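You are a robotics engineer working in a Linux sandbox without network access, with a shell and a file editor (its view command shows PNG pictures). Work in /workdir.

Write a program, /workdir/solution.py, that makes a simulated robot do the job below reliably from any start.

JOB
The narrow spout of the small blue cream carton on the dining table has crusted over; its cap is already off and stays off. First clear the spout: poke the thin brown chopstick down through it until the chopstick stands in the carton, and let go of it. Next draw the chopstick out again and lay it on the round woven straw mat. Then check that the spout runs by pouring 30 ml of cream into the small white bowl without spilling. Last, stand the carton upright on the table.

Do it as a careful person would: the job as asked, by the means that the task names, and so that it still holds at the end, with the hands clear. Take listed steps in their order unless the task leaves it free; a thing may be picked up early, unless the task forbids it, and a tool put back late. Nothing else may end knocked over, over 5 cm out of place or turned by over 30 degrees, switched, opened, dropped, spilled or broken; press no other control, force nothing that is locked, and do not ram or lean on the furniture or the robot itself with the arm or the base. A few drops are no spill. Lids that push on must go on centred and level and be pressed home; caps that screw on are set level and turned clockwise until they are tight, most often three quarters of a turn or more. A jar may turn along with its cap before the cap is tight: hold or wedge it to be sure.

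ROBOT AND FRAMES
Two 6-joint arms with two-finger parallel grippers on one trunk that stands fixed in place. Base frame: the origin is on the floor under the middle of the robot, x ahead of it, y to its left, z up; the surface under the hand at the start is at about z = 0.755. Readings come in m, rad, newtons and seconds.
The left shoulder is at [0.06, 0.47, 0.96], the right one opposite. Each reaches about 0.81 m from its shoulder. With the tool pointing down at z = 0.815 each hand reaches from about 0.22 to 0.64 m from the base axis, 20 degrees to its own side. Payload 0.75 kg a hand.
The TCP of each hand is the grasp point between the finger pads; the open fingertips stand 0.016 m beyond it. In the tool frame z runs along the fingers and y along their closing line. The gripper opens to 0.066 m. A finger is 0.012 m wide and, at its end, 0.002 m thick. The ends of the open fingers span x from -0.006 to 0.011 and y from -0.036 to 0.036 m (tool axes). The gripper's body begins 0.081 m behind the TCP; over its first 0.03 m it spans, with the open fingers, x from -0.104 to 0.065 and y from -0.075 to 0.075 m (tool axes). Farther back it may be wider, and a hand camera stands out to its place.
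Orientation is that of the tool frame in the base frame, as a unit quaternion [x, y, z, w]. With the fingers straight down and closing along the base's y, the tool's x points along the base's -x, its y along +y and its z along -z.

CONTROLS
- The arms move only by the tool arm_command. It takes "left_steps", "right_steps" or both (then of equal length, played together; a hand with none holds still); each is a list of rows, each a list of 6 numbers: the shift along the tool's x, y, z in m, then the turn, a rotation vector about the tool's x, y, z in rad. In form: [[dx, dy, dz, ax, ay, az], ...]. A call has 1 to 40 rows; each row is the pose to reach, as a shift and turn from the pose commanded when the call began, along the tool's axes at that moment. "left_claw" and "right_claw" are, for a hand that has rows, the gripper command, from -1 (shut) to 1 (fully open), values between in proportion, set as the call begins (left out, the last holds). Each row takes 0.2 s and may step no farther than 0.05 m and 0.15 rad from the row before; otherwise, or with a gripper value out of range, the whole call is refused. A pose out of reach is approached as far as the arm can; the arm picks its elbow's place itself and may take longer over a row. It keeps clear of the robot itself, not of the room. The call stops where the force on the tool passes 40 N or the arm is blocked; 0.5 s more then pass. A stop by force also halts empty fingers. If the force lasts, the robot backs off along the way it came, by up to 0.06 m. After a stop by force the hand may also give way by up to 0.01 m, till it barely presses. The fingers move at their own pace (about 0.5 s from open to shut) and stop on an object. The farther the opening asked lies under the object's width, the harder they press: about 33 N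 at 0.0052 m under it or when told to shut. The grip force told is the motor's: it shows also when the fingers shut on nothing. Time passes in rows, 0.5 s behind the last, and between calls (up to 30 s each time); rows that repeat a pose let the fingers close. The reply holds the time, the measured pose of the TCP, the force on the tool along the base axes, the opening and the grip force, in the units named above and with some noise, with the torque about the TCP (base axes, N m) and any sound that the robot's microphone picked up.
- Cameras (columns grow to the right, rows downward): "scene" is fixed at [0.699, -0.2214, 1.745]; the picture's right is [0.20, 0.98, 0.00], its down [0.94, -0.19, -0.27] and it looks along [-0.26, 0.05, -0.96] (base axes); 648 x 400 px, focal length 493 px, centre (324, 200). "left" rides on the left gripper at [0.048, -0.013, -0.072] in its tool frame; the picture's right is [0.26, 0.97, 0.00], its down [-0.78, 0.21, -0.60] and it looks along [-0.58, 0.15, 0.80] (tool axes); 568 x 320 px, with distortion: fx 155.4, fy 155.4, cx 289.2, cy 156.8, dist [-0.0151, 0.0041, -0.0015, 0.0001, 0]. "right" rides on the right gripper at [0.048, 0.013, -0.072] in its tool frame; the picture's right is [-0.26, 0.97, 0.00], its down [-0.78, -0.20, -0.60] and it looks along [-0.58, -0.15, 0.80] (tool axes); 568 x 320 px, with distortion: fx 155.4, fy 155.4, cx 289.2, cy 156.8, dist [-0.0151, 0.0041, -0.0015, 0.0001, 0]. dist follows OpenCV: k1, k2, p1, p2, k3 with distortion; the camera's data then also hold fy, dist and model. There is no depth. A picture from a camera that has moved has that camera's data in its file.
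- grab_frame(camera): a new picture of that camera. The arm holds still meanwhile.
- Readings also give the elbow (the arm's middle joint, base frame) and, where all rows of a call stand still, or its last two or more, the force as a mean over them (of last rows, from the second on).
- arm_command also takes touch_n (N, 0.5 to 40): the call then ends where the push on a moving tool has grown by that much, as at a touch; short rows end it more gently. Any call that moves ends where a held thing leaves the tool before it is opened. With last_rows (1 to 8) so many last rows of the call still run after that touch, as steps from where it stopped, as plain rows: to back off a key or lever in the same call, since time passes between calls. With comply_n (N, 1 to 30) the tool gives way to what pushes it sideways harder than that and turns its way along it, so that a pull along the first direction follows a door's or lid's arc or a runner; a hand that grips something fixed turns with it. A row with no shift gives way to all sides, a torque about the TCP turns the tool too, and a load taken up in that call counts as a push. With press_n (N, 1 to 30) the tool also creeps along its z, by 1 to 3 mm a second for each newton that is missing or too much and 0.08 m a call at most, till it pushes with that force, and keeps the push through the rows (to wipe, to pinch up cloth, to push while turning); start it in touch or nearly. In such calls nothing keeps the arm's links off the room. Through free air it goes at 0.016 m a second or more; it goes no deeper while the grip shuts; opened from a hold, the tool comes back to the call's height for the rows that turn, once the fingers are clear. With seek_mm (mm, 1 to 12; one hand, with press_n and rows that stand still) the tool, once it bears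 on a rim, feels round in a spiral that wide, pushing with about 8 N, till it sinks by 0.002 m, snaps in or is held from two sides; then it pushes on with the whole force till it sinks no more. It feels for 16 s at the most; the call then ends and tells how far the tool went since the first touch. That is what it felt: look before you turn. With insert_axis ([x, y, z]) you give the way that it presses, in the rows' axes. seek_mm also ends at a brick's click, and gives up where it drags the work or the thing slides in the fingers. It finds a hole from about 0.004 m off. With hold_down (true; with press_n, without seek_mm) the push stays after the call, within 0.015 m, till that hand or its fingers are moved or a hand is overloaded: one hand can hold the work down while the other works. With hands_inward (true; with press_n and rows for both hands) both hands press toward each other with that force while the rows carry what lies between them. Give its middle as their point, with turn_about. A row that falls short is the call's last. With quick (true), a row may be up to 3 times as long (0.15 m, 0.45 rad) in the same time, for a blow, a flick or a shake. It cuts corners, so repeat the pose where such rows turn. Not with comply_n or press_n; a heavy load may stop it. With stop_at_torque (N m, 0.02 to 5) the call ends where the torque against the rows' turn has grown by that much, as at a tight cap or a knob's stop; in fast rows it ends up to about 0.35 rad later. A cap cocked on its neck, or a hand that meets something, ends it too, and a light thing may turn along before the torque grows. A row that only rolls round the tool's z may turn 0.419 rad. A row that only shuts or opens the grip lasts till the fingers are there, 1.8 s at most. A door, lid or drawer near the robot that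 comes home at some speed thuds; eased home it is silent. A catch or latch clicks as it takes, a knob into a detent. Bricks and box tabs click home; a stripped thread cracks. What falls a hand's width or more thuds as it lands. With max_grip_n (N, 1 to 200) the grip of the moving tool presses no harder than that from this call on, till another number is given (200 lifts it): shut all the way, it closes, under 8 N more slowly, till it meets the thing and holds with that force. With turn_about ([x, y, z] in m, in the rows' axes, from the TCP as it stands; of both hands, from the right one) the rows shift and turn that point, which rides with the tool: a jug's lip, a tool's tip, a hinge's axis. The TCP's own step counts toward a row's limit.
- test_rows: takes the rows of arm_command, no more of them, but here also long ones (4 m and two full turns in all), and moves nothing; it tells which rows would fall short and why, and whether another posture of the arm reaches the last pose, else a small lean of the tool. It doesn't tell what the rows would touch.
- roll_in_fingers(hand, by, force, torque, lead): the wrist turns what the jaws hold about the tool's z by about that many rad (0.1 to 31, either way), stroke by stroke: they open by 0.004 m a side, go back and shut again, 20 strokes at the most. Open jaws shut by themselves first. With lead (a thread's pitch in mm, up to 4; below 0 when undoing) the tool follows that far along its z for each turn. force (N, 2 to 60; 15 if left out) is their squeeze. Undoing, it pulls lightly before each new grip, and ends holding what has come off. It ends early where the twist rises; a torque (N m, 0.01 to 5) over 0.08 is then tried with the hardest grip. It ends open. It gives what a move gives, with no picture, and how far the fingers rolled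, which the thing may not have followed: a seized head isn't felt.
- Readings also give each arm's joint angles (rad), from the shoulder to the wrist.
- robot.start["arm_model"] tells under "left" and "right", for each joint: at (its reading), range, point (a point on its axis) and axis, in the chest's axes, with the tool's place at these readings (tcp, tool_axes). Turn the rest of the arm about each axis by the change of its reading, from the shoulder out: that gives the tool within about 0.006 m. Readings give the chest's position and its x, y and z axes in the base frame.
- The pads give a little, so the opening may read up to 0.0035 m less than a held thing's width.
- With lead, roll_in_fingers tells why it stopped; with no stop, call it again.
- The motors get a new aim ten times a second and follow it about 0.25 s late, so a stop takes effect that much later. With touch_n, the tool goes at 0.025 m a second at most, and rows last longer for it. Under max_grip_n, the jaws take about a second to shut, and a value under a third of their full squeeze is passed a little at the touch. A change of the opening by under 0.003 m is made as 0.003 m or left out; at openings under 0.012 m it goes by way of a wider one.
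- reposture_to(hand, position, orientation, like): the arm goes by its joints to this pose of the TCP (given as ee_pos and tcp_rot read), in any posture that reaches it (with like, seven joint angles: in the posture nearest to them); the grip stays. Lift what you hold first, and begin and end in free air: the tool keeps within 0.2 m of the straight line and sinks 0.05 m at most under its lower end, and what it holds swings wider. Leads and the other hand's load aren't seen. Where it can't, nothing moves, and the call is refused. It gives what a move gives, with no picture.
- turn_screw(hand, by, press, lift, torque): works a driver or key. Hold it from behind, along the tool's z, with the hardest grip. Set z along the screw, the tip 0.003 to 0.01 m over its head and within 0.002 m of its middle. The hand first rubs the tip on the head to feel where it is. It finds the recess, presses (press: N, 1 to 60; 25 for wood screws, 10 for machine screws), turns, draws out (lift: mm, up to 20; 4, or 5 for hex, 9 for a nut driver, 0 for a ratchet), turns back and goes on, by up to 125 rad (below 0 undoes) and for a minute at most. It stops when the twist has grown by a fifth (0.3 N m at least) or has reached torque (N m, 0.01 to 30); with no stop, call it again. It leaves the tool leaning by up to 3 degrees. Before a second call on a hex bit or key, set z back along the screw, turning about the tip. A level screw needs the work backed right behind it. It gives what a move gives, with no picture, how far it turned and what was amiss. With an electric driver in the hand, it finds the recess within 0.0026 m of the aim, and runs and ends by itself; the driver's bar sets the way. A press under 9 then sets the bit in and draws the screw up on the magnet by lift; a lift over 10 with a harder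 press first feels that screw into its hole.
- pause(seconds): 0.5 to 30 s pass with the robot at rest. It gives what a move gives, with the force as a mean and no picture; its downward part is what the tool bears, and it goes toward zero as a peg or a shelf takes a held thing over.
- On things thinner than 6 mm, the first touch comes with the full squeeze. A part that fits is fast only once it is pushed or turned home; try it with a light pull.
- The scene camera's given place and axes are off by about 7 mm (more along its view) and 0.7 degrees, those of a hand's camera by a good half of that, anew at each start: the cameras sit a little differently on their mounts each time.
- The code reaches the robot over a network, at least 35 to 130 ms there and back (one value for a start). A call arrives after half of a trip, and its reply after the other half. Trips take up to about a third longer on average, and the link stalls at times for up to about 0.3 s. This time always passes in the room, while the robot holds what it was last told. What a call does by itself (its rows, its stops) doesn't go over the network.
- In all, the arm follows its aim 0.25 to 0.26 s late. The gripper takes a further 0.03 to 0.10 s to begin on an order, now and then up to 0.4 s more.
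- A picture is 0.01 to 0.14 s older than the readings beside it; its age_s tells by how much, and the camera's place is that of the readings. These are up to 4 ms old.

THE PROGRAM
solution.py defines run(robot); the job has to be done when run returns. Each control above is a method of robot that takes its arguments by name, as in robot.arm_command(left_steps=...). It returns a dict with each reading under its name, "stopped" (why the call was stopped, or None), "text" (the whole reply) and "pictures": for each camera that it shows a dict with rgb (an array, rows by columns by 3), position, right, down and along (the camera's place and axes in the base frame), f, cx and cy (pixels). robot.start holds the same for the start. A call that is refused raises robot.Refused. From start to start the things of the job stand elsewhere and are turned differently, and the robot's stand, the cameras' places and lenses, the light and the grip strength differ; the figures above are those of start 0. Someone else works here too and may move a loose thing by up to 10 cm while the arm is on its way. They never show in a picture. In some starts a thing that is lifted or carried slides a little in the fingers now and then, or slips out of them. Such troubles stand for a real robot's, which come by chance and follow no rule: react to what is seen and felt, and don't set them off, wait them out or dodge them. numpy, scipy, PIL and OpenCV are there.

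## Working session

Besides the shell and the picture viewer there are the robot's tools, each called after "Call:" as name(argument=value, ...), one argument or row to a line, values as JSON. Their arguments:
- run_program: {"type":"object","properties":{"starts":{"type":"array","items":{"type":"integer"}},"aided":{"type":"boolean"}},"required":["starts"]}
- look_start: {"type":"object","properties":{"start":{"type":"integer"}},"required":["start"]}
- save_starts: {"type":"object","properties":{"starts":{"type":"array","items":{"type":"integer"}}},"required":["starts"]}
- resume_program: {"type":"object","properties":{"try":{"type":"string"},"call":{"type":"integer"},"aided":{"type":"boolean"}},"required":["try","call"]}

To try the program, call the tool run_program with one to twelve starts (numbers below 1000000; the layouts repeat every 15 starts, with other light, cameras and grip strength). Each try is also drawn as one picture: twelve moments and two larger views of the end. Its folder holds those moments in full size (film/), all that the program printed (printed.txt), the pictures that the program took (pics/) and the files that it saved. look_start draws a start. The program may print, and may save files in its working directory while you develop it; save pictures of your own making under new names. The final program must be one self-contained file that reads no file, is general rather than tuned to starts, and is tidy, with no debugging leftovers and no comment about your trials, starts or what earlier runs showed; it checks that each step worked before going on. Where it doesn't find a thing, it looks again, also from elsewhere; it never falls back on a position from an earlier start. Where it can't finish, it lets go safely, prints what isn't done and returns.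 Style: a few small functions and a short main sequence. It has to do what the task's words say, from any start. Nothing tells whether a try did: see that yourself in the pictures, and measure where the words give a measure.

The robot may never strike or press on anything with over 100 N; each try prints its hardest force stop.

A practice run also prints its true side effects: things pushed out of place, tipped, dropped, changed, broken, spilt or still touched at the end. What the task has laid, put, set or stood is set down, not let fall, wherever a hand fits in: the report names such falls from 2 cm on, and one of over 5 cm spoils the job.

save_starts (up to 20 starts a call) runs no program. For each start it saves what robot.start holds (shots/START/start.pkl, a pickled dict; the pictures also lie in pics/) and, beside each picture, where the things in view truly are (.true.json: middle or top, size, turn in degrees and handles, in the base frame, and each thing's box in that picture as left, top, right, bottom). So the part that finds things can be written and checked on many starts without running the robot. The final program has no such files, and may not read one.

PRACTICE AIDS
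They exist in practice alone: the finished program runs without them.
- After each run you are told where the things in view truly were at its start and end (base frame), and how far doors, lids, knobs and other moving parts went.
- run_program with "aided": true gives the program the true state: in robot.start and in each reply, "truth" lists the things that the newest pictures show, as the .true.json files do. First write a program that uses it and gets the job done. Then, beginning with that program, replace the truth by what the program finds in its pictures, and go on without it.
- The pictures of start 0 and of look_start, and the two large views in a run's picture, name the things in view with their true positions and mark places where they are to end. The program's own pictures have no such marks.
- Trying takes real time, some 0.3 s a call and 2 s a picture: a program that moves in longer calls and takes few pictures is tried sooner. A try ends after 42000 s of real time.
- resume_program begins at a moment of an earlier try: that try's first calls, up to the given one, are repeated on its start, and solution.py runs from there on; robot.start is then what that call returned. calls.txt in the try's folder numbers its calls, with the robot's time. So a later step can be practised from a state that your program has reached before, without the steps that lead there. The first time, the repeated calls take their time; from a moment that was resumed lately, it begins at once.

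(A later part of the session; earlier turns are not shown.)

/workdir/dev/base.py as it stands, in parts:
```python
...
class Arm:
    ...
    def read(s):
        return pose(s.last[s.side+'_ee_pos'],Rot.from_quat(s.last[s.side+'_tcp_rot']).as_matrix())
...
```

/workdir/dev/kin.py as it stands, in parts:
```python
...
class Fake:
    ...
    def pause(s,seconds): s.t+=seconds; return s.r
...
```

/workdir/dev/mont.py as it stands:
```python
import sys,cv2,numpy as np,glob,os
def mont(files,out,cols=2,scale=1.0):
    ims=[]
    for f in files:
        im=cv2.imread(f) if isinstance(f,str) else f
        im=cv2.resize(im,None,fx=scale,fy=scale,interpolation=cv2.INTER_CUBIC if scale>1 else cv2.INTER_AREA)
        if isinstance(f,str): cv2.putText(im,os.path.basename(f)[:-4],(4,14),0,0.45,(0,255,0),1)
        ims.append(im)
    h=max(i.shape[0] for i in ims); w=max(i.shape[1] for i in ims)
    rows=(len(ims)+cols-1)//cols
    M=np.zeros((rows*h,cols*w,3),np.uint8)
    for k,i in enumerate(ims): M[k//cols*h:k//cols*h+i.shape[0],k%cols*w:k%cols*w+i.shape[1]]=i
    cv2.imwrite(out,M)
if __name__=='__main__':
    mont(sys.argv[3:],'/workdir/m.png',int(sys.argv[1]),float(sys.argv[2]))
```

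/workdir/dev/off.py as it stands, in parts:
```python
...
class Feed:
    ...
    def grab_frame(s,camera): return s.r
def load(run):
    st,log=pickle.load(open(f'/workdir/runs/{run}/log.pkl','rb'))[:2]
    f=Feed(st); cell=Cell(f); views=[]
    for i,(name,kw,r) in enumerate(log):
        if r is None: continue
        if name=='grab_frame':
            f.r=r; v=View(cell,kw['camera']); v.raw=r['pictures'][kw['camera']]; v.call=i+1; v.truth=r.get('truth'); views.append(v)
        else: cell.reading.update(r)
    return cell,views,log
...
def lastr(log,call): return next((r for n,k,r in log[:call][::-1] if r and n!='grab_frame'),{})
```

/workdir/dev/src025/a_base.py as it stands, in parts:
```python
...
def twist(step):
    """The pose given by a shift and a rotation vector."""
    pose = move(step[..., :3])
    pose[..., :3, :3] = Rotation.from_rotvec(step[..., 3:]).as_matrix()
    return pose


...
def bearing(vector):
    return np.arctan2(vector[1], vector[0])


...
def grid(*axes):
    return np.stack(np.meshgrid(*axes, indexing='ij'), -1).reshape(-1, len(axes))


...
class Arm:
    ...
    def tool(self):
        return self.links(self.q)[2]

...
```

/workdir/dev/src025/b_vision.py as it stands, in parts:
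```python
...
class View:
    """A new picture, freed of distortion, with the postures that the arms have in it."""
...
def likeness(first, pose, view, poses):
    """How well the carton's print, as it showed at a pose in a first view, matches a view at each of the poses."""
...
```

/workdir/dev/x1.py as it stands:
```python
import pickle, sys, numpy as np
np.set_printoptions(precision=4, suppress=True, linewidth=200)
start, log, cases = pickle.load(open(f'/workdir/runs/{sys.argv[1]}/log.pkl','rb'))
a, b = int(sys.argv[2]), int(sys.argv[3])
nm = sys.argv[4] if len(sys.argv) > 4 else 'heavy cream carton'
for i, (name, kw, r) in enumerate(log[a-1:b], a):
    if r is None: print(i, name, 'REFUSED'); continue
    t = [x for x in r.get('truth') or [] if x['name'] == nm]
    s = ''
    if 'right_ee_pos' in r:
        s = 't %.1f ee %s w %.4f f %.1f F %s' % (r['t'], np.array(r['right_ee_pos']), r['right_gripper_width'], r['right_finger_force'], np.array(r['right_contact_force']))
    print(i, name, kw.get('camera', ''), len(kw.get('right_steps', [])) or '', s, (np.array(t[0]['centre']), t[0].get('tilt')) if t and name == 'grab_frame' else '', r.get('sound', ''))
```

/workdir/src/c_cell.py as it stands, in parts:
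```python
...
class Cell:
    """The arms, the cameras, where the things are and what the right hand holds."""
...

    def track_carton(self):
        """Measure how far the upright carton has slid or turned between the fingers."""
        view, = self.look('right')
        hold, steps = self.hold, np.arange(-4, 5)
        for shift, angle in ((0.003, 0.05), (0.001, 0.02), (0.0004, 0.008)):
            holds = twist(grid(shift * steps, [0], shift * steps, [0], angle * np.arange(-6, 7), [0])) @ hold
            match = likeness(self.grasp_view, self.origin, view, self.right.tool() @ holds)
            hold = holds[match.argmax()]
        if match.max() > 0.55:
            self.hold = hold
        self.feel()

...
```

View /workdir/m.png

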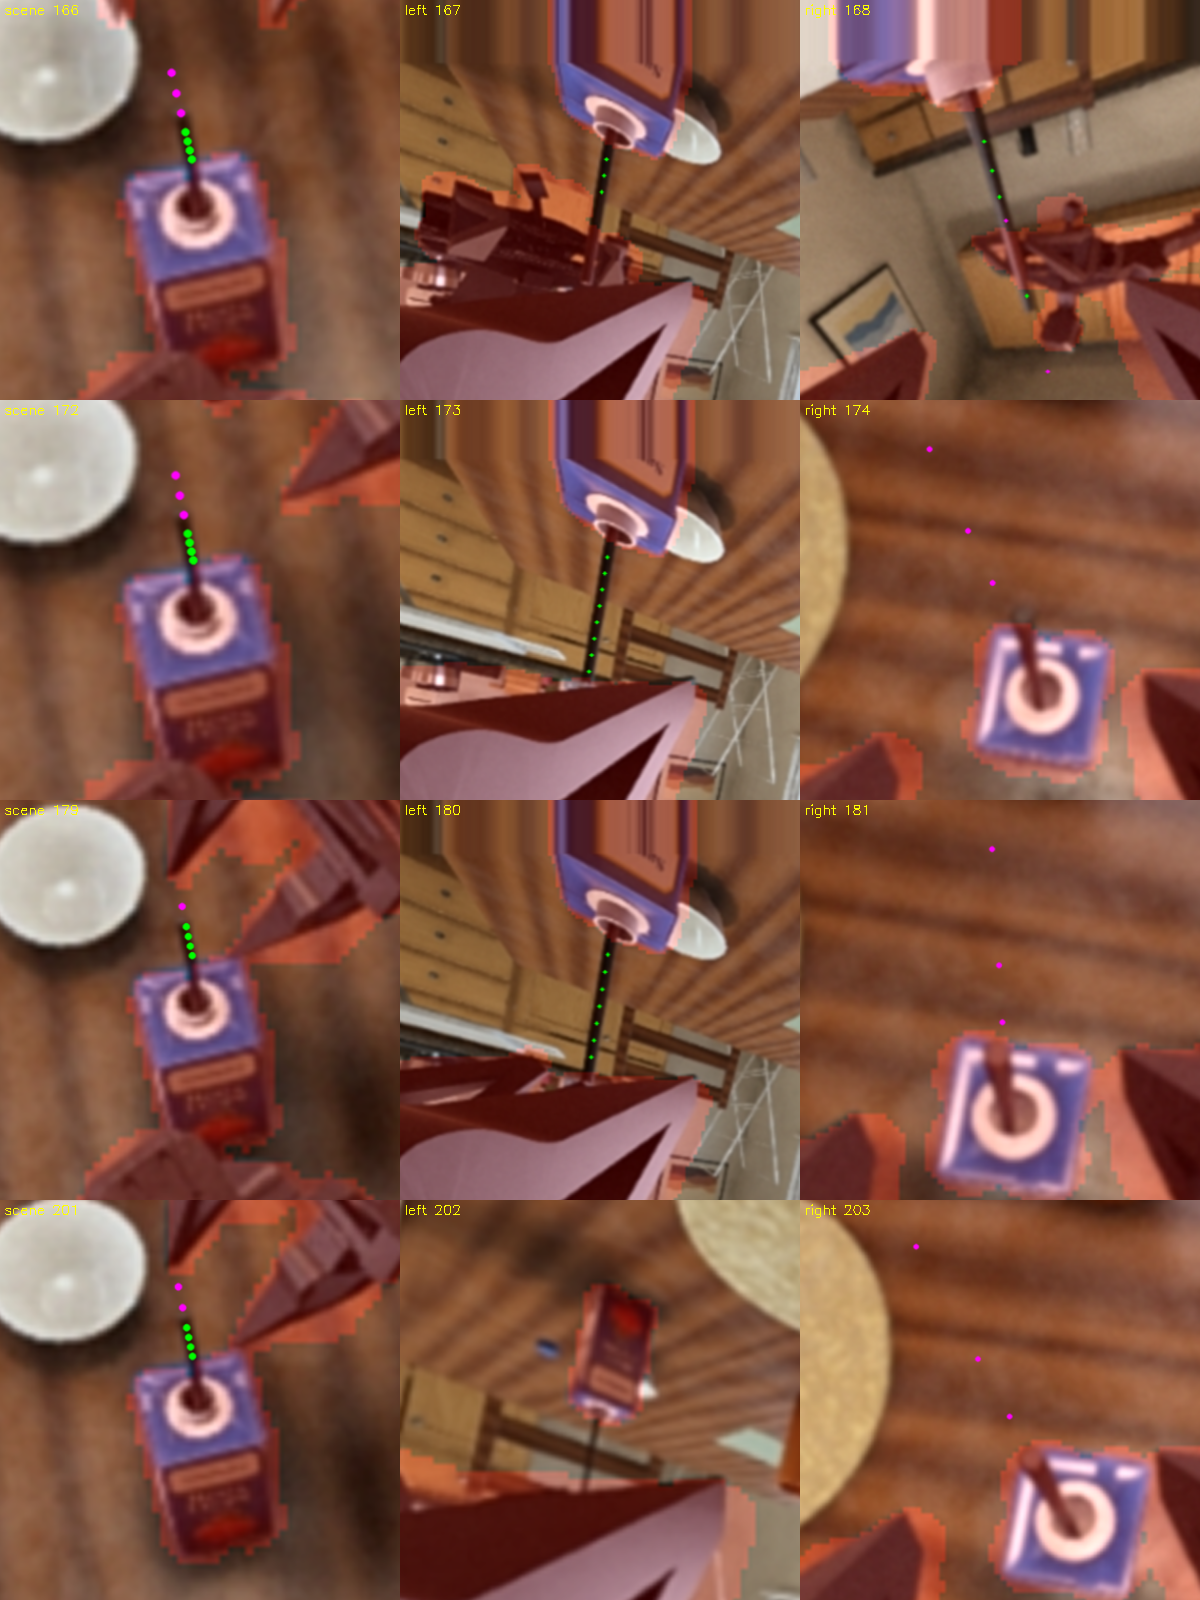

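```bash
cd /workdir/dev; export OMP_NUM_THREADS=1 OPENBLAS_NUM_THREADS=1; cat > x3.py <<'E'
from off import *
st,log,C=pickle.load(open('/workdir/runs/026_start57/log.pkl','rb'))
ims=[cv2.putText(np.ascontiguousarray(log[c-1][2]['pictures']['right']['rgb'][:,:,::-1]),str(c),(4,16),0,.6,(0,255,255),1) for c in (240,247,254,292,299,352)]
mont(ims,'/workdir/m.png',2)
E
python x3.py; grep -h "track_carton" ../runs/02[46]_*/verbose.txt | awk '{print}' | cut -c1-130 | sed 's/track_carton//' | head -120
```

```text
217  hold [-0.097  -0.      0.0257] [ 0.9638  0.     -0.2665] err [ 2.  1. -1.] tilt 1
224  hold [-0.0966 -0.      0.0263] [ 0.9638  0.     -0.2665] err [ 3.  1. -1.] tilt 0
320  hold [-0.0982 -0.      0.0362] [ 0.9295  0.     -0.3689] err [ 2.  1. -0.] tilt 6
323  hold [-0.0997 -0.      0.0352] [ 0.9324  0.     -0.3614] err [ 1.  1. -1.] tilt 0
260  hold [-0.097  -0.      0.0259] [ 0.9659  0.     -0.2588] err [-1.  4. -1.] tilt 2
267  hold [-0.0966 -0.      0.0255] [ 0.9659  0.     -0.2588] err [ 1.  3. -0.] tilt 2
358  hold [-0.0967 -0.      0.0266] [ 0.9628  0.     -0.2704] err [ 0.  3. -1.] tilt 1
361  hold [-0.0979 -0.      0.0305] [ 0.9542  0.     -0.2991] err [-1.  2. -0.] tilt 2
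215  hold [-0.0966  0.      0.0255] [ 0.9659  0.     -0.2588] err [ 3. -0. -3.] tilt 0
222  hold [-0.1018  0.      0.0358] [ 0.9428  0.     -0.3333] err [ 5. -1. -4.] tilt 4
229  hold [-0.102  0.     0.035] [ 0.9441  0.     -0.3295] err [ 5. -0. -4.] tilt 1
302  hold [-0.0997  0.      0.0348] [ 0.9415  0.     -0.3371] err [ 5.  0. -3.] tilt 0
305  hold [-0.1043  0.      0.0411] [ 0.928   0.     -0.3726] err [ 5.  0. -7.] tilt 2
243  hold [-0.0966  0.      0.0265] [ 0.9659  0.     -0.2588] err [-3. -7.  0.] tilt 2
250  hold [-0.0976  0.      0.0281] [ 0.9606  0.     -0.2781] err [ -7. -10.  -3.] tilt 1
257  hold [-0.0972  0.      0.0287] [ 0.9606  0.     -0.2781] err [-6. -9. -2.] tilt 0
344  hold [-0.0966  0.      0.0296] [ 0.9583  0.     -0.2858] err [ -5. -10.  -3.] tilt 0
347  hold [-0.1007  0.      0.033 ] [ 0.9493  0.     -0.3144] err [-4. -7. -1.] tilt 2
340  hold [-0.097  -0.      0.0263] [ 0.9659  0.     -0.2588] err [ 2.  1. -1.] tilt 1
347  hold [-0.0992 -0.      0.0307] [ 0.9542  0.     -0.2991] err [ 5.  2. -3.] tilt 3
436  hold [-0.0985 -0.      0.0482] [ 0.8898  0.     -0.4563] err [ 5.  3. -3.] tilt 9
439  hold [-0.0985 -0.      0.0482] [ 0.8898  0.     -0.4563] err [ 2.  1. -0.] tilt 2
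233  hold [-0.0978  0.      0.0257] [ 0.968   0.     -0.2511] err [ 5. -1.  1.] tilt 2
240  hold [-0.0972  0.      0.0265] [ 0.9659  0.     -0.2588] err [ 6. -2.  1.] tilt 1
331  hold [-0.0965  0.      0.0269] [ 0.9649  0.     -0.2627] err [ 6. -1.  1.] tilt 1
334  hold [-0.0971  0.      0.0271] [ 0.9649  0.     -0.2627] err [ 5. -1.  1.] tilt 1
219  hold [-0.0962  0.      0.0255] [ 0.9659  0.     -0.2588] err [ 1.  1. -0.] tilt 0
226  hold [-0.0952  0.      0.0337] [ 0.9518  0.     -0.3068] err [ 7. -0. -0.] tilt 1
310  hold [-0.0951  0.      0.0336] [ 0.9505  0.     -0.3106] err [ 6. -0.  0.] tilt 2
313  hold [-0.0964  0.      0.0266] [ 0.9628  0.     -0.2704] err [2. 1. 0.] tilt 2
211  hold [-0.0966  0.      0.0263] [ 0.9659  0.     -0.2588] err [-5.  2. -1.] tilt 2
218  hold [-0.0954  0.      0.027 ] [ 0.9638  0.     -0.2665] err [-2.  3.  2.] tilt 2
305  hold [-0.0959  0.      0.0351] [ 0.9394  0.     -0.3427] err [-2.  4.  1.] tilt 4
308  hold [-0.0963  0.      0.0345] [ 0.9394  0.     -0.3427] err [-5.  2. -2.] tilt 1
240  hold [-0.0973 -0.      0.0247] [ 0.9664  0.     -0.2569] err [ 3.  3. -4.] tilt 1
247  hold [-0.1032 -0.      0.0301] [ 0.9611  0.     -0.2762] err [ 7.  4. -7.] tilt 3
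334  hold [-0.1028 -0.      0.0307] [ 0.9611  0.     -0.2762] err [ 7.  4. -7.] tilt 2
337  hold [-0.1041 -0.      0.0494] [ 0.909   0.     -0.4167] err [13.  3. -9.] tilt 2
228  hold [-0.0954 -0.      0.026 ] [ 0.9638  0.     -0.2665] err [1. 1. 0.] tilt 1
235  hold [-0.0973 -0.      0.0322] [ 0.9468  0.     -0.322 ] err [ 1.  1. -1.] tilt 4
321  hold [-0.0963 -0.      0.0325] [ 0.9441  0.     -0.3295] err [ 1. -0.  0.] tilt 0
324  hold [-0.1002 -0.      0.0379] [ 0.9295  0.     -0.3689] err [ 1.  1. -2.] tilt 3
244  hold [-0.0962 -0.      0.0251] [ 0.9659  0.     -0.2588] err [-1.  3. -1.] tilt 1
251  hold [-0.096  -0.      0.0259] [ 0.9638  0.     -0.2665] err [ 1.  3. -1.] tilt 1
335  hold [-0.0966 -0.      0.0259] [ 0.9638  0.     -0.2665] err [ 1.  3. -1.] tilt 1
338  hold [-0.0958 -0.      0.0276] [ 0.9611  0.     -0.2762] err [ 0.  1. -2.] tilt 0
275  hold [-0.0966 -0.      0.0269] [ 0.9659  0.     -0.2588] err [ 4.  2. -1.] tilt 1
282  hold [-0.0978 -0.      0.0267] [ 0.968   0.     -0.2511] err [ 6.  2. -1.] tilt 1
376  hold [-0.0963 -0.      0.0273] [ 0.9649  0.     -0.2627] err [ 6.  2. -1.] tilt 1
379  hold [-0.1012 -0.      0.0331] [ 0.9505  0.     -0.3106] err [ 4.  2. -2.] tilt 3
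248  hold [-0.0966  0.      0.0255] [ 0.9659  0.     -0.2588] err [-3. -1. -1.] tilt 1
255  hold [-0.0958  0.      0.0262] [ 0.9638  0.     -0.2665] err [-3. -0. -1.] tilt 1
348  hold [-0.0954  0.      0.0321] [ 0.9455  0.     -0.3257] err [-4. -0. -0.] tilt 5
351  hold [-0.0958  0.      0.0321] [ 0.9455  0.     -0.3257] err [-4. -0. -2.] tilt 1
302  hold [-0.0981 -0.      0.0295] [ 0.9572  0.     -0.2896] err [-3.  0.  2.] tilt 1
309  hold [-0.0995 -0.      0.0289] [ 0.9606  0.     -0.2781] err [-1.  1.  1.] tilt 0
379  hold [-0.0978 -0.      0.0287] [ 0.9583  0.     -0.2858] err [-2.  0.  3.] tilt 1
382  hold [-0.0992 -0.      0.0332] [ 0.9461  0.     -0.3239] err [-3.  1.  3.] tilt 2
247  hold [-0.1055 -0.      0.0197] [ 0.9989  0.     -0.0478] err [ 5. -6. 16.] tilt 1
254  hold [-0.0913 -0.      0.0523] [ 0.9331  0.     -0.3596] err [14. -7. 25.] tilt 13
299  hold [-0.0965  0.      0.0282] [ 0.9606  0.     -0.2781] err [ 0. -4.  1.] tilt 1
306  hold [-0.0955  0.      0.0282] [ 0.9606  0.     -0.2781] err [ 2. -5.  0.] tilt 0
257  hold [-0.0971 -0.      0.0281] [ 0.9654  0.     -0.2608] err [ 6. -3. -0.] tilt 1
264  hold [-0.0974 -0.      0.0273] [ 0.9649  0.     -0.2627] err [ 4. -3. -1.] tilt 0
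358  hold [-0.0981 -0.      0.0301] [ 0.956   0.     -0.2934] err [ 3. -4.  0.] tilt 1
361  hold [-0.0977 -0.      0.0307] [ 0.956   0.     -0.2934] err [ 5. -3. -1.] tilt 1
265  hold [-0.0956 -0.      0.0263] [ 0.9638  0.     -0.2665] err [ 5. -1.  0.] tilt 0
272  hold [-0.0956 -0.      0.0269] [ 0.9638  0.     -0.2665] err [ 5.  0. -1.] tilt 1
359  hold [-0.096  -0.      0.0267] [ 0.9638  0.     -0.2665] err [ 5. -0. -0.] tilt 0
362  hold [-0.0966 -0.      0.0263] [ 0.9638  0.     -0.2665] err [ 4. -0.  0.] tilt 1
237  hold [-0.0962 -0.      0.0259] [ 0.9659  0.     -0.2588] err [-0.  1. -1.] tilt 0
244  hold [-0.0966 -0.      0.0259] [ 0.9659  0.     -0.2588] err [ 2.  2. -0.] tilt 0
331  hold [-0.097  -0.      0.0263] [ 0.9659  0.     -0.2588] err [ 2.  3. -1.] tilt 1
334  hold [-0.0958 -0.      0.0266] [ 0.9638  0.     -0.2665] err [ 0.  1. -1.] tilt 0
249  hold [-0.0966  0.      0.0259] [ 0.9659  0.     -0.2588] err [-3. -6. -0.] tilt 1
256  hold [-0.0969  0.      0.0251] [ 0.9654  0.     -0.2608] err [ -5. -10.  -2.] tilt 1
332  hold [-0.0979  0.      0.0287] [ 0.9548  0.     -0.2972] err [ -5. -10.  -3.] tilt 2
335  hold [-0.0979  0.      0.0301] [ 0.9548  0.     -0.2972] err [-3. -5. -1.] tilt 0
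244  hold [-0.098   0.      0.0273] [ 0.9659  0.     -0.2588] err [1. 3. 1.] tilt 1
251  hold [-0.0976  0.      0.0265] [ 0.968   0.     -0.2511] err [4. 2. 0.] tilt 1
324  hold [-0.0965  0.      0.0279] [ 0.9628  0.     -0.2704] err [ 3.  3. -0.] tilt 1
327  hold [-0.0965  0.      0.0283] [ 0.9628  0.     -0.2704] err [2. 2. 1.] tilt 0
242  hold [-0.0964 -0.      0.0261] [ 0.9638  0.     -0.2665] err [-4.  1. -2.] tilt 1
249  hold [-0.0974 -0.      0.0267] [ 0.9638  0.     -0.2665] err [-1.  2. -2.] tilt 1
336  hold [-0.0963 -0.      0.0269] [ 0.9633  0.     -0.2685] err [-2.  1. -2.] tilt 1
339  hold [-0.0961 -0.      0.0272] [ 0.9611  0.     -0.2762] err [-4.  1. -2.] tilt 1
246  hold [-0.0968  0.      0.0267] [ 0.9638  0.     -0.2665] err [ 5. -1. -0.] tilt 1
253  hold [-0.0956  0.      0.0254] [ 0.9617  0.     -0.2742] err [ 5. -2.  2.] tilt 1
340  hold [-0.0952  0.      0.026 ] [ 0.9617  0.     -0.2742] err [ 5. -2.  1.] tilt 0
343  hold [-0.0952  0.      0.026 ] [ 0.9617  0.     -0.2742] err [ 4. -2.  1.] tilt 1
```

View /workdir/m.png

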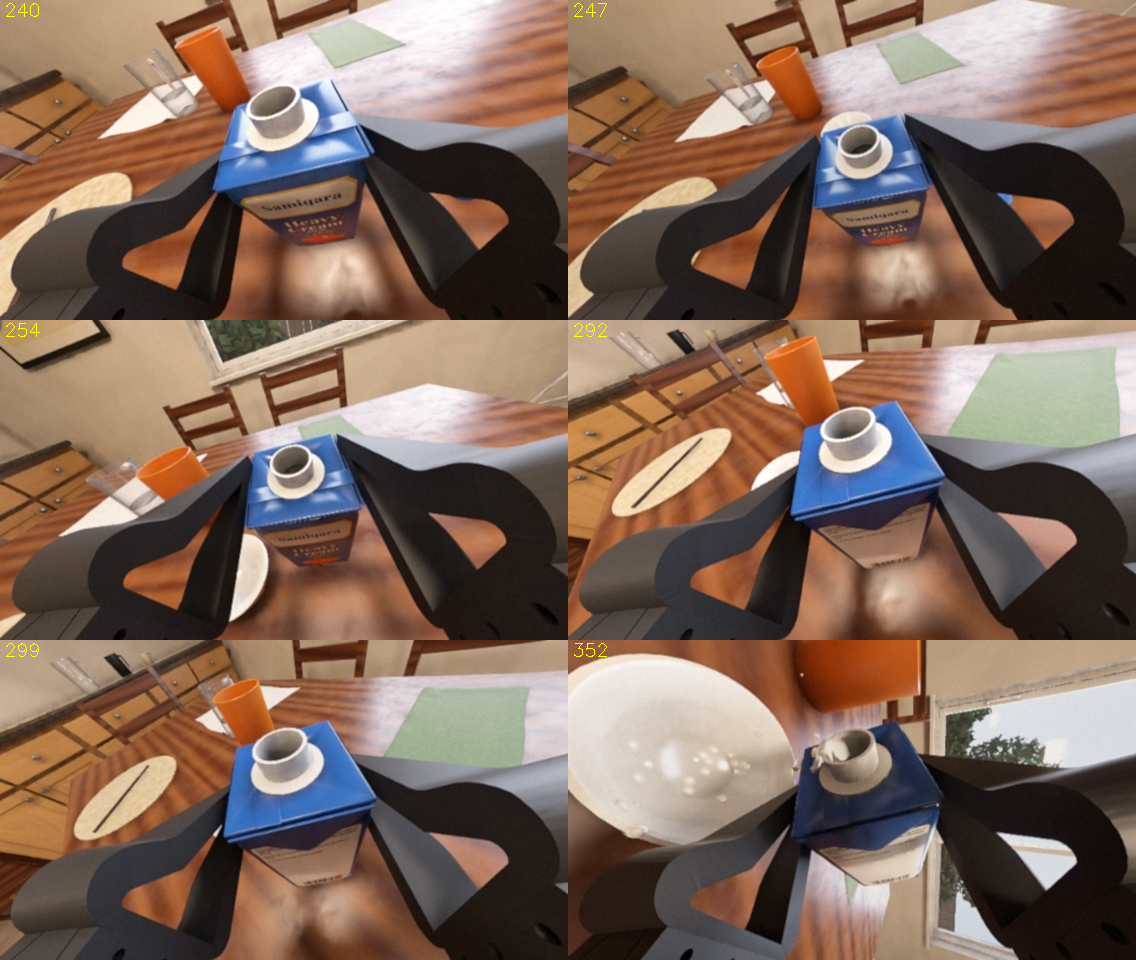

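```bash
cd /workdir; grep -n "take carton" runs/026_start60/verbose.txt; python dev/x1.py 026_start60 228 242; cat > solution.py <<'E'
def run(robot):
    for n in (200,):
        r = robot.arm_command(right_steps=[[0] * 6] * 3, right_claw=-1, max_grip_n=n)
        r = robot.pause(seconds=2)
        print(n, r['right_gripper_width'], r['right_finger_force'], r.get('sound'))
        robot.grab_frame(camera='right')
    robot.arm_command(right_steps=[[0] * 6] * 3, right_claw=1)
    robot.arm_command(right_steps=[[0, 0, -0.03, 0, 0, 0], [0, 0, -0.06, 0, 0, 0]])
    robot.grab_frame(camera='right')
E
```

```text
85:231 take carton width 0.0533
228 arm_command  2 t 366.7 ee [ 0.5315 -0.1791  0.8554] w 0.0533 f 11.6 F [-10.6  -8.7   6.5]  
229 pause   t 367.8 ee [ 0.5317 -0.179   0.8554] w 0.0533 f 11.3 F [-8.7 -8.2  6.4]  
230 grab_frame right   (array([ 0.531, -0.18 ,  0.822]), 0) 
231 arm_command  5 t 369.4 ee [ 0.5307 -0.18    0.9025] w 0.0533 f 11.0 F [ 11.4  11.2 -11.4]  
232 pause   t 370.5 ee [ 0.5304 -0.1801  0.9024] w 0.0533 f 11.2 F [ 11.   10.1 -11.2]  
233 grab_frame scene   (array([ 0.53 , -0.181,  0.869]), 0) 
234 grab_frame left   (array([ 0.53 , -0.181,  0.869]), 0) 
235 grab_frame right   (array([ 0.53 , -0.181,  0.869]), 0) 
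236 pause   t 372.2 ee [ 0.53   -0.1801  0.9025] w 0.0533 f 11.8 F [  9.2   8.7 -11. ]  
237 grab_frame right   (array([ 0.53 , -0.182,  0.869]), 0) 
238 arm_command  30 t 379.4 ee [ 0.5823 -0.4624  0.9065] w 0.0533 f 11.5 F [3.  1.1 5.4]  
239 pause   t 380.6 ee [ 0.5822 -0.4625  0.9061] w 0.0533 f 11.6 F [1.  1.6 4.6]  
240 grab_frame scene   (array([ 0.582, -0.465,  0.873]), 0) 
241 grab_frame left   (array([ 0.582, -0.465,  0.873]), 0) 
242 grab_frame right   (array([ 0.582, -0.465,  0.873]), 0) 
```

Call:
resume_program(
  try="026_start57",
  call=239,
  aided=true,
)

```text
start 57: the program ran to its end; ended at 363 s after 6 calls; force stops 0; side effects: none; picture: runs/027_start57/film.png
truly, at the start (base frame, m): chopstick middle [0.425, -0.194, 0.758], turned 163.0 degrees; woven place mat middle [0.552, 0.176, 0.757], turned -56.0 degrees; heavy cream carton middle [0.545, -0.242, 0.821], turned 90.0 degrees; ramekin middle [0.686, -0.206, 0.776], turned -77.0 degrees; dining table top [0.6, -0.1, 0.755], turned 90.0 degrees; lid middle [0.55, -0.37, 0.76], turned 90.0 degrees
truly, at the end (base frame, m): chopstick middle [0.544, 0.163, 0.762], turned -50.0 degrees; woven place mat middle [0.552, 0.176, 0.757], turned -56.0 degrees; heavy cream carton middle [0.546, -0.241, 0.821], turned 90.0 degrees; ramekin middle [0.686, -0.206, 0.776], turned -77.0 degrees; dining table top [0.6, -0.1, 0.755], turned 90.0 degrees; lid middle [0.55, -0.37, 0.76], turned 90.0 degrees; juice jug middle [0.847, -0.09, 0.82], turned 30.0 degrees
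200 0.053 23.2 None
```

```bash
cd /workdir/dev; export OMP_NUM_THREADS=1 OPENBLAS_NUM_THREADS=1; cat > x4.py <<'E'
from off import *
from multiprocessing import Pool
import re
np.set_printoptions(precision=0,suppress=True)
def tracks(run):
    """(grasp view, origin, hold0, [(call, view, truth)])"""
    st,log,C=pickle.load(open(f'{run}/log.pkl','rb')); f=Feed(st)
    txt=open(f'{run}/verbose.txt').read().splitlines()
    takes=[int(l.split()[0]) for l in txt if ' take carton' in l]; tr=[int(l.split()[0]) for l in txt if ' track_carton' in l]
    for k,t in enumerate(takes):
        c=[c for c in C if c['call']>t][0]
        cell=Cell(f); cell.poses=dict(c['poses'])
        for n,e in c['errors'].items(): cell.errors[n][:]=e
        def view(call):
            f.r=log[call-1][2]; cell.reading.update(lastr(log,call)); v=View(cell,'right'); v.tool=cell.right.tool(); v.call=call
            v.truth=[x for x in f.r['truth'] if x['name']=='heavy cream carton']; return v
        g=view(t-1); 
        yield g, c['hold'], [view(x) for x in tr if x>t and (k+1==len(takes) or x<takes[k+1])]
def old(g,origin,v,hold):
    steps=np.arange(-4,5)
    for shift, angle in ((0.003, 0.05), (0.001, 0.02), (0.0004, 0.008)):
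        holds = twist(grid(shift * steps, [0], shift * steps, [0], angle * np.arange(-6, 7), [0])) @ hold
        match = likeness(g, origin, v, v.tool @ holds); hold = holds[match.argmax()]
    return hold,match.max()
def new(g,origin,v,hold):
    steps=np.arange(-8,9)
    for shift, angle in ((0.003, 0.04), (0.0005, 0.008)):
        holds = twist(grid(shift * steps, [0], shift * steps, [0], angle * steps, [0])) @ hold
        match = likeness(g, origin, v, v.tool @ holds); hold = holds[match.argmax()]
    return hold,match.max()
def one(run):
    out=''
    for g,h0,V in tracks(run):
        origin=g.tool@h0; bias=(origin@[0,0,.0665,1])[:3]-g.truth[0]['centre']
        for fn in (old,new):
            h=h0; out+=run[-11:]+' '+fn.__name__; t=time.process_time()
            for v in V:
                hh,m=fn(g,origin,v,h); h=hh if m>.55 else h; P=v.tool@h
                out+=' | %.2f %s %2.0f/%2d'%(m,((P@[0,0,.0665,1])[:3]-bias-v.truth[0]['centre'])*1e3,np.degrees(np.arccos(P[2,2])),v.truth[0]['tilt']) if v.truth else ' | -'
            out+=' t %.1f\n'%((time.process_time()-t)/max(len(V),1))
    return out
if __name__=='__main__':
    with Pool(2) as p:
        for o in p.imap(one,sorted(glob.glob('/workdir/runs/02[46]_*'))): print(o,end='')
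E
timeout 550 python x4.py
```

```text
024_start41 old | 0.95 [-1. -1.  1.]  0/ 1 | 0.86 [ 0. -1.  1.]  0/ 0 | 0.72 [-0. -0.  1.]  6/ 6 | 0.75 [-1. -0.  1.]  0/ 0 t 0.3
024_start41 new | 0.95 [-1. -1.  0.]  0/ 1 | 0.86 [ 1. -1.  1.]  1/ 0 | 0.72 [-0. -0.  2.]  7/ 6 | 0.75 [-1. -0.  2.]  0/ 0 t 0.9
024_start45 old | 0.99 [-1.  0. -0.]  1/ 2 | 0.81 [ 2. -1.  0.]  0/ 2 | 0.84 [ 1. -1. -0.]  0/ 1 | 0.78 [ 0. -2.  1.]  2/ 2 t 0.3
024_start45 new | 0.98 [-1.  0. -0.]  1/ 2 | 0.82 [ 2. -1.  0.]  0/ 2 | 0.84 [ 1. -1. -0.]  0/ 1 | 0.78 [ 0. -2.  0.]  2/ 2 t 0.9
024_start46 old | 0.99 [-1. -0.  1.]  1/ 0 | 0.82 [ 1. -0. -0.]  3/ 4 | 0.86 [ 0.  0. -0.]  0/ 1 | 0.87 [0. 0. 1.]  1/ 0 | 0.84 [-0.  1. -3.]  2/ 2 t 0.3
024_start46 new | 0.98 [-1. -0.  1.]  1/ 0 | 0.82 [ 1. -0. -0.]  4/ 4 | 0.86 [-0. -0.  0.]  1/ 1 | 0.86 [0. 0. 1.]  1/ 0 | 0.84 [-0.  0. -2.]  1/ 2 t 0.9
024_start47 old | 0.98 [-1.  1. -0.]  0/ 2 | 0.91 [-4. -3. -3.]  1/ 1 | 0.91 [-3. -2. -2.]  0/ 0 | 0.86 [-3. -2. -3.]  1/ 0 | 0.91 [-2.  1. -1.]  2/ 2 t 0.3
024_start47 new | 0.98 [-1.  1. -0.]  0/ 2 | 0.91 [-4. -3. -3.]  1/ 1 | 0.91 [-4. -2. -2.]  1/ 0 | 0.86 [-3. -2. -2.]  1/ 0 | 0.91 [-2.  1. -1.]  2/ 2 t 0.9
024_start48 old | 0.96 [ 0. -0. -0.]  1/ 1 | 0.83 [ 3.  0. -2.]  3/ 3 | 0.60 [ 3.  2. -2.]  9/ 9 | 0.52 [ 0. -0.  1.]  0/ 2 t 0.3
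024_start48 new | 0.96 [ 0. -0. -0.]  1/ 1 | 0.83 [ 3.  0. -2.]  3/ 3 | 0.60 [ 4.  2. -4.]  8/ 9 | 0.52 [ 1. -0. -1.]  0/ 2 t 0.9
024_start51 old | 0.94 [-1.  1. -0.]  1/ 2 | 0.94 [ 0. -0.  0.]  0/ 1 | 0.93 [0. 1. 0.]  0/ 1 | 0.97 [-0.  0. -0.]  1/ 1 t 0.2
024_start51 new | 0.94 [-0.  1. -0.]  0/ 2 | 0.94 [ 0. -0. -0.]  0/ 1 | 0.93 [0. 1. 0.]  0/ 1 | 0.97 [-0.  0. -0.]  1/ 1 t 0.9
024_start52 old | 0.98 [-0.  1. -0.]  0/ 0 | 0.76 [ 5. -0. -0.]  4/ 1 | 0.79 [ 5. -0.  0.]  0/ 2 | 0.95 [0. 1. 0.]  2/ 2 t 0.3
024_start52 new | 0.98 [-0.  1.  0.]  0/ 0 | 0.76 [ 5. -0. -0.]  4/ 1 | 0.79 [ 5. -0.  0.]  0/ 2 | 0.95 [0. 1. 0.]  2/ 2 t 0.8
024_start53 old | 0.98 [-1.  1. -0.]  1/ 2 | 0.92 [2. 1. 3.]  0/ 2 | 0.85 [1. 2. 2.]  5/ 4 | 0.92 [-1.  0. -1.]  0/ 1 t 0.3
024_start53 new | 0.98 [-1.  1. -0.]  1/ 2 | 0.92 [2. 1. 3.]  0/ 2 | 0.85 [1. 2. 2.]  5/ 4 | 0.92 [-1.  0. -1.]  0/ 1 t 0.8
024_start54 old | 0.91 [-2. -0.  1.]  1/ 1 | 0.85 [ 2.  0. -2.]  2/ 3 | 0.85 [ 3.  0. -2.]  1/ 2 | 0.73 [ 8. -1. -4.]  8/ 2 t 0.3
024_start54 new | 0.91 [-2. -0.  1.]  1/ 1 | 0.85 [ 2.  0. -2.]  2/ 3 | 0.85 [ 2.  0. -2.]  1/ 2 | 0.73 [ 8. -1. -3.]  9/ 2 t 0.9
024_start56 old | 0.95 [-1. -1.  1.]  1/ 1 | 0.78 [-1. -1.  0.]  4/ 4 | 0.80 [-1. -2.  1.]  1/ 0 | 0.71 [-1. -0. -1.]  3/ 3 t 0.3
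024_start56 new | 0.95 [-1. -1.  1.]  1/ 1 | 0.78 [-1. -1.  0.]  4/ 4 | 0.79 [-1. -2.  1.]  1/ 0 | 0.71 [-1. -0. -0.]  3/ 3 t 0.8
026_start45 old | 0.97 [-1. -0.  1.]  0/ 1 | 0.85 [1. 0. 1.]  0/ 1 | 0.84 [1. 0. 0.]  1/ 1 | 0.79 [ 0. -2.  0.]  1/ 0 t 0.3
026_start45 new | 0.97 [-1. -0.  1.]  0/ 1 | 0.85 [1. 0. 1.]  0/ 1 | 0.83 [1. 0. 1.]  1/ 1 | 0.78 [-0. -2.  1.]  1/ 0 t 0.9
026_start48 old | 0.95 [ 1. -0. -0.]  1/ 1 | 0.87 [ 3.  0. -0.]  0/ 1 | 0.90 [ 3.  0. -1.]  1/ 1 | 0.80 [ 0.  0. -1.]  3/ 3 t 0.3
026_start48 new | 0.95 [ 1. -0. -0.]  1/ 1 | 0.87 [ 3.  0. -0.]  0/ 1 | 0.90 [ 2.  0. -0.]  1/ 1 | 0.81 [ 1.  0. -1.]  3/ 3 t 0.9
026_start50 old | 0.98 [-0. -1.  1.]  1/ 1 | 0.94 [ 0. -0.  1.]  1/ 1 | 0.81 [-0. -0.  2.]  4/ 5 | 0.90 [-0. -0.  0.]  1/ 1 t 0.3
026_start50 new | 0.98 [ 0. -1.  2.]  1/ 1 | 0.94 [ 1. -0.  1.]  1/ 1 | 0.81 [-0. -0.  2.]  5/ 5 | 0.90 [-0. -0.  1.]  0/ 1 t 0.9
026_start55 old | 0.93 [-0.  0.  0.]  2/ 1 | 0.89 [ 2.  1. -1.]  1/ 0 | 0.87 [1. 0. 1.]  1/ 1 | 0.82 [-0.  1.  1.]  2/ 2 t 0.3
026_start55 new | 0.93 [-0.  0.  0.]  2/ 1 | 0.89 [ 2.  1. -1.]  1/ 0 | 0.87 [1. 0. 1.]  1/ 1 | 0.82 [-0.  1.  1.]  2/ 2 t 0.9
026_start57 old | 0.58 [ 4. -2. 16.] 13/ 1 | 0.58 [13. -3. 24.] 18/13 t 0.3
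026_start57 new | 0.64 [-0. -3.  1.]  1/ 1 | 0.61 [ 0. -2. -2.] 12/13 t 1.0
026_start57 old | 0.97 [ 0.  1. -0.]  1/ 1 | 0.95 [ 2.  0. -0.]  1/ 0 t 0.3
026_start57 new | 0.97 [ 0.  1. -0.]  1/ 1 | 0.95 [ 2.  0. -0.]  1/ 0 t 0.9
026_start58 old | 0.95 [ 2.  1. -0.]  1/ 1 | 0.93 [-1.  0. -1.]  1/ 0 | 0.90 [-2. -0. -0.]  1/ 1 | 0.92 [-0.  1. -1.]  1/ 1 t 0.3
026_start58 new | 0.95 [ 1.  1. -1.]  1/ 1 | 0.93 [-1.  0. -1.]  0/ 0 | 0.90 [-2. -0. -0.]  1/ 1 | 0.92 [-0.  1. -1.]  1/ 1 t 0.9
026_start59 old | 0.97 [-1. -1.  1.]  1/ 0 | 0.95 [-0.  0. -0.]  0/ 1 | 0.94 [-0. -0.  1.]  1/ 0 | 0.97 [-1. -0.  1.]  0/ 1 t 0.3
026_start59 new | 0.97 [-1. -1.  1.]  1/ 0 | 0.95 [-1.  0.  0.]  0/ 1 | 0.94 [-0. -0.  1.]  1/ 0 | 0.97 [-1. -0.  1.]  0/ 1 t 0.9
026_start60 old | 0.99 [-1.  1.  0.]  1/ 0 | 0.86 [1. 1. 1.]  0/ 0 | 0.82 [2. 2. 0.]  1/ 1 | 0.92 [-1.  0.  1.]  0/ 0 t 0.3
026_start60 new | 0.99 [-1.  1.  0.]  1/ 0 | 0.86 [1. 1. 1.]  0/ 0 | 0.82 [2. 2. 0.]  1/ 1 | 0.92 [-1.  0.  1.]  0/ 0 t 0.9
026_start62 old | 0.98 [ 0. -1.  1.]  1/ 1 | 0.97 [-2. -5. -1.]  1/ 1 | 0.92 [-1. -4. -2.]  2/ 2 | 0.94 [ 1.  0. -1.]  1/ 0 t 0.3
026_start62 new | 0.98 [ 0. -1.  1.]  1/ 1 | 0.97 [-2. -5. -1.]  1/ 1 | 0.91 [-1. -4. -2.]  2/ 2 | 0.94 [ 1.  1. -1.]  1/ 0 t 1.0
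026_start63 old | 0.95 [ 0.  1. -0.]  0/ 1 | 0.84 [ 3.  1. -1.]  0/ 1 | 0.88 [ 2.  2. -1.]  1/ 1 | 0.95 [ 1.  1. -0.]  0/ 0 t 0.3
026_start63 new | 0.95 [-0.  1. -0.]  1/ 1 | 0.84 [ 3.  1. -1.]  0/ 1 | 0.87 [ 2.  2. -1.]  1/ 1 | 0.95 [ 1.  1. -0.]  1/ 0 t 0.9
026_start70 old | 0.93 [-1. -1.  0.]  0/ 1 | 0.90 [ 2. -0. -0.]  0/ 1 | 0.89 [ 2. -0.  0.]  0/ 1 | 0.93 [-0. -0.  0.]  0/ 1 t 0.3
026_start70 new | 0.93 [-1. -1.  0.]  0/ 1 | 0.90 [ 2. -0. -0.]  0/ 1 | 0.89 [ 2. -1.  0.]  1/ 1 | 0.93 [-0. -0.  0.]  0/ 1 t 1.0
026_start76 old | 0.99 [-0.  0. -0.]  0/ 1 | 0.88 [-0. -2.  2.]  0/ 1 | 0.88 [-1. -1.  2.]  1/ 0 | 0.89 [-1. -1.  1.]  1/ 1 t 0.3
026_start76 new | 0.99 [-0.  0. -0.]  1/ 1 | 0.88 [-0. -2.  2.]  0/ 1 | 0.88 [-1. -1.  2.]  1/ 0 | 0.89 [-1. -1.  1.]  1/ 1 t 1.0
```

```bash
cd /workdir/dev; export OMP_NUM_THREADS=1 OPENBLAS_NUM_THREADS=1; cat > x5.py <<'E'
from off import *
for run in sorted(glob.glob('/workdir/runs/02[46]_*')):
    st,log,C=pickle.load(open(f'{run}/log.pkl','rb')); txt=open(f'{run}/verbose.txt').read().splitlines()
    tips=[int(l.split()[0]) for l in txt if ' tip to' in l]; ts=[int(l.split()[0]) for l in txt if ' take stick' in l]
    if not tips: continue
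    r=lastr(log,tips[-2]); b=[x for x in log[tips[-2]-1][2]['truth'] if x['name']=='ramekin'][0]['centre']
    z=Rotation.from_quat(r['right_tcp_rot']).as_matrix()[:,2]; sh=np.array([.06,-.47,.96]); c=[x for x in log[tips[-2]-1][2]['truth'] if x['name']=='heavy cream carton'][0]['centre']
    print(run[-11:],'aside %.0f pitch %.0f bowl r %.2f carton r %.2f'%(np.degrees(bearing(z)-bearing(b-sh)),-np.degrees(np.arcsin(z[2])),norm((b-sh)[:2]),norm((c-sh)[:2])),'q',np.array(r['right_joint angles']),'grip',r['right_finger_force'],'stick grip',lastr(log,ts[0])['right_finger_force'], 'take call', [l.split()[0] for l in txt if ' take carton' in l])
E
python x5.py
```

```text
024_start41 aside -56 pitch 20 bowl r 0.61 carton r 0.57 q [ 0.55  0.89  0.    1.38 -1.5   1.11 -2.44] grip 12.4 stick grip 33.1 take call ['202']
024_start45 aside -54 pitch 19 bowl r 0.58 carton r 0.54 q [ 0.44  0.79  0.    1.53 -1.55  1.1  -2.48] grip 11.8 stick grip 32.8 take call ['254']
024_start46 aside 11 pitch 19 bowl r 0.62 carton r 0.65 q [ 0.26  0.77  0.    1.63  2.57  0.56 -1.21] grip 12.7 stick grip 27.5 take call ['209']
024_start47 aside 11 pitch 21 bowl r 0.58 carton r 0.61 q [ 0.13  0.68  0.    1.84  2.55  0.64 -1.23] grip 11.5 stick grip 28.6 take call ['237']
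024_start48 aside -60 pitch 19 bowl r 0.57 carton r 0.54 q [ 0.55  0.81  0.    1.5  -1.47  1.17 -2.54] grip 11.4 stick grip 33.3 take call ['334']
024_start51 aside -56 pitch 22 bowl r 0.62 carton r 0.58 q [ 0.52  0.89  0.    1.32  1.69 -1.07  0.57] grip 11.8 stick grip 22.3 take call ['227']
024_start52 aside -68 pitch 20 bowl r 0.36 carton r 0.31 q [ 0.86  0.48  0.    2.25 -1.3   1.31 -1.98] grip 12.8 stick grip 33.4 take call ['213']
024_start53 aside 7 pitch 19 bowl r 0.62 carton r 0.65 q [ 0.27  0.73  0.    1.66  2.73  0.52 -1.33] grip 11.6 stick grip 32.8 take call ['205']
024_start54 aside -57 pitch 17 bowl r 0.57 carton r 0.54 q [ 0.58  0.84  0.    1.5  -1.54  1.17 -2.46] grip 11.2 stick grip 32.3 take call ['234']
024_start56 aside -59 pitch 19 bowl r 0.61 carton r 0.57 q [ 0.56  0.95  0.    1.27 -1.44  1.17 -2.49] grip 12.1 stick grip 28.4 take call ['222']
026_start45 aside -55 pitch 19 bowl r 0.58 carton r 0.54 q [ 0.43  0.79  0.    1.53 -1.54  1.11 -2.5 ] grip 11.9 stick grip 33.0 take call ['238']
026_start48 aside -57 pitch 19 bowl r 0.57 carton r 0.53 q [ 0.55  0.81  0.    1.55 -1.53  1.13 -2.41] grip 12.6 stick grip 32.9 take call ['269']
026_start50 aside -55 pitch 20 bowl r 0.56 carton r 0.52 q [ 0.72  0.77  0.    1.64 -1.56  1.11 -2.39] grip 12.4 stick grip 33.0 take call ['242']
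026_start55 aside -57 pitch 20 bowl r 0.47 carton r 0.43 q [ 0.58  0.58  0.    2.   -1.56  1.17 -2.12] grip 14.0 stick grip 31.4 take call ['296']
026_start57 aside 1 pitch 19 bowl r 0.68 carton r 0.70 q [ 0.3   0.86  0.    1.38  2.82  0.36 -1.29] grip 14.4 stick grip 24.9 take call ['241', '293']
026_start58 aside -25 pitch 19 bowl r 0.70 carton r 0.69 q [ 0.48  0.93  0.    1.24 -1.96  0.55 -2.48] grip 11.6 stick grip 26.0 take call ['251']
026_start59 aside -53 pitch 19 bowl r 0.65 carton r 0.61 q [ 0.69  0.99  0.    1.11  1.69 -1.07  0.41] grip 11.7 stick grip 33.1 take call ['259']
026_start60 aside -56 pitch 19 bowl r 0.58 carton r 0.54 q [ 0.43  0.83  0.    1.51 -1.54  1.11 -2.48] grip 11.6 stick grip 33.1 take call ['231']
026_start62 aside 2 pitch 22 bowl r 0.58 carton r 0.60 q [ 0.18  0.66  0.    1.89  2.89  0.6  -1.42] grip 11.4 stick grip 33.1 take call ['243']
026_start63 aside -57 pitch 19 bowl r 0.57 carton r 0.53 q [ 0.55  0.78  0.    1.57 -1.53  1.13 -2.39] grip 11.9 stick grip 32.9 take call ['238']
026_start70 aside -56 pitch 20 bowl r 0.47 carton r 0.43 q [ 0.58  0.56  0.    2.03 -1.58  1.15 -2.15] grip 12.0 stick grip 27.8 take call ['236']
026_start76 aside 4 pitch 19 bowl r 0.62 carton r 0.64 q [ 0.28  0.76  0.    1.66  2.82  0.54 -1.38] grip 12.5 stick grip 27.5 take call ['240']
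```

Call:
resume_program(
  try="026_start60",
  call=229,
  aided=true,
)

```text
start 60: the program ran to its end; ended at 374 s after 6 calls; force stops 0; side effects: none; picture: runs/028_start60/film.png
truly, at the start (base frame, m): chopstick middle [0.433, -0.293, 0.758], turned 137.0 degrees; woven place mat middle [0.505, 0.043, 0.757], turned -36.0 degrees; heavy cream carton middle [0.531, -0.181, 0.821], turned 91.0 degrees; ramekin middle [0.636, -0.379, 0.776], turned -65.0 degrees; dining table top [0.6, -0.15, 0.755], turned 90.0 degrees; lid middle [0.55, -0.42, 0.76], turned 90.0 degrees
truly, at the end (base frame, m): chopstick middle [0.505, 0.042, 0.762], turned 120.0 degrees; cream carton top [0.532, -0.18, 0.759], turned 91.0 degrees; woven place mat middle [0.505, 0.043, 0.757], turned -36.0 degrees; heavy cream carton middle [0.532, -0.18, 0.821], turned 91.0 degrees; ramekin middle [0.636, -0.379, 0.776], turned -65.0 degrees; dining table top [0.6, -0.15, 0.755], turned 90.0 degrees; lid middle [0.55, -0.42, 0.76], turned 90.0 degrees; juice jug middle [0.847, -0.14, 0.82], turned 30.0 degrees; sparkling water jug middle [0.887, 0.01, 0.82], turned 30.0 degrees
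200 0.0517 27.9 None
```

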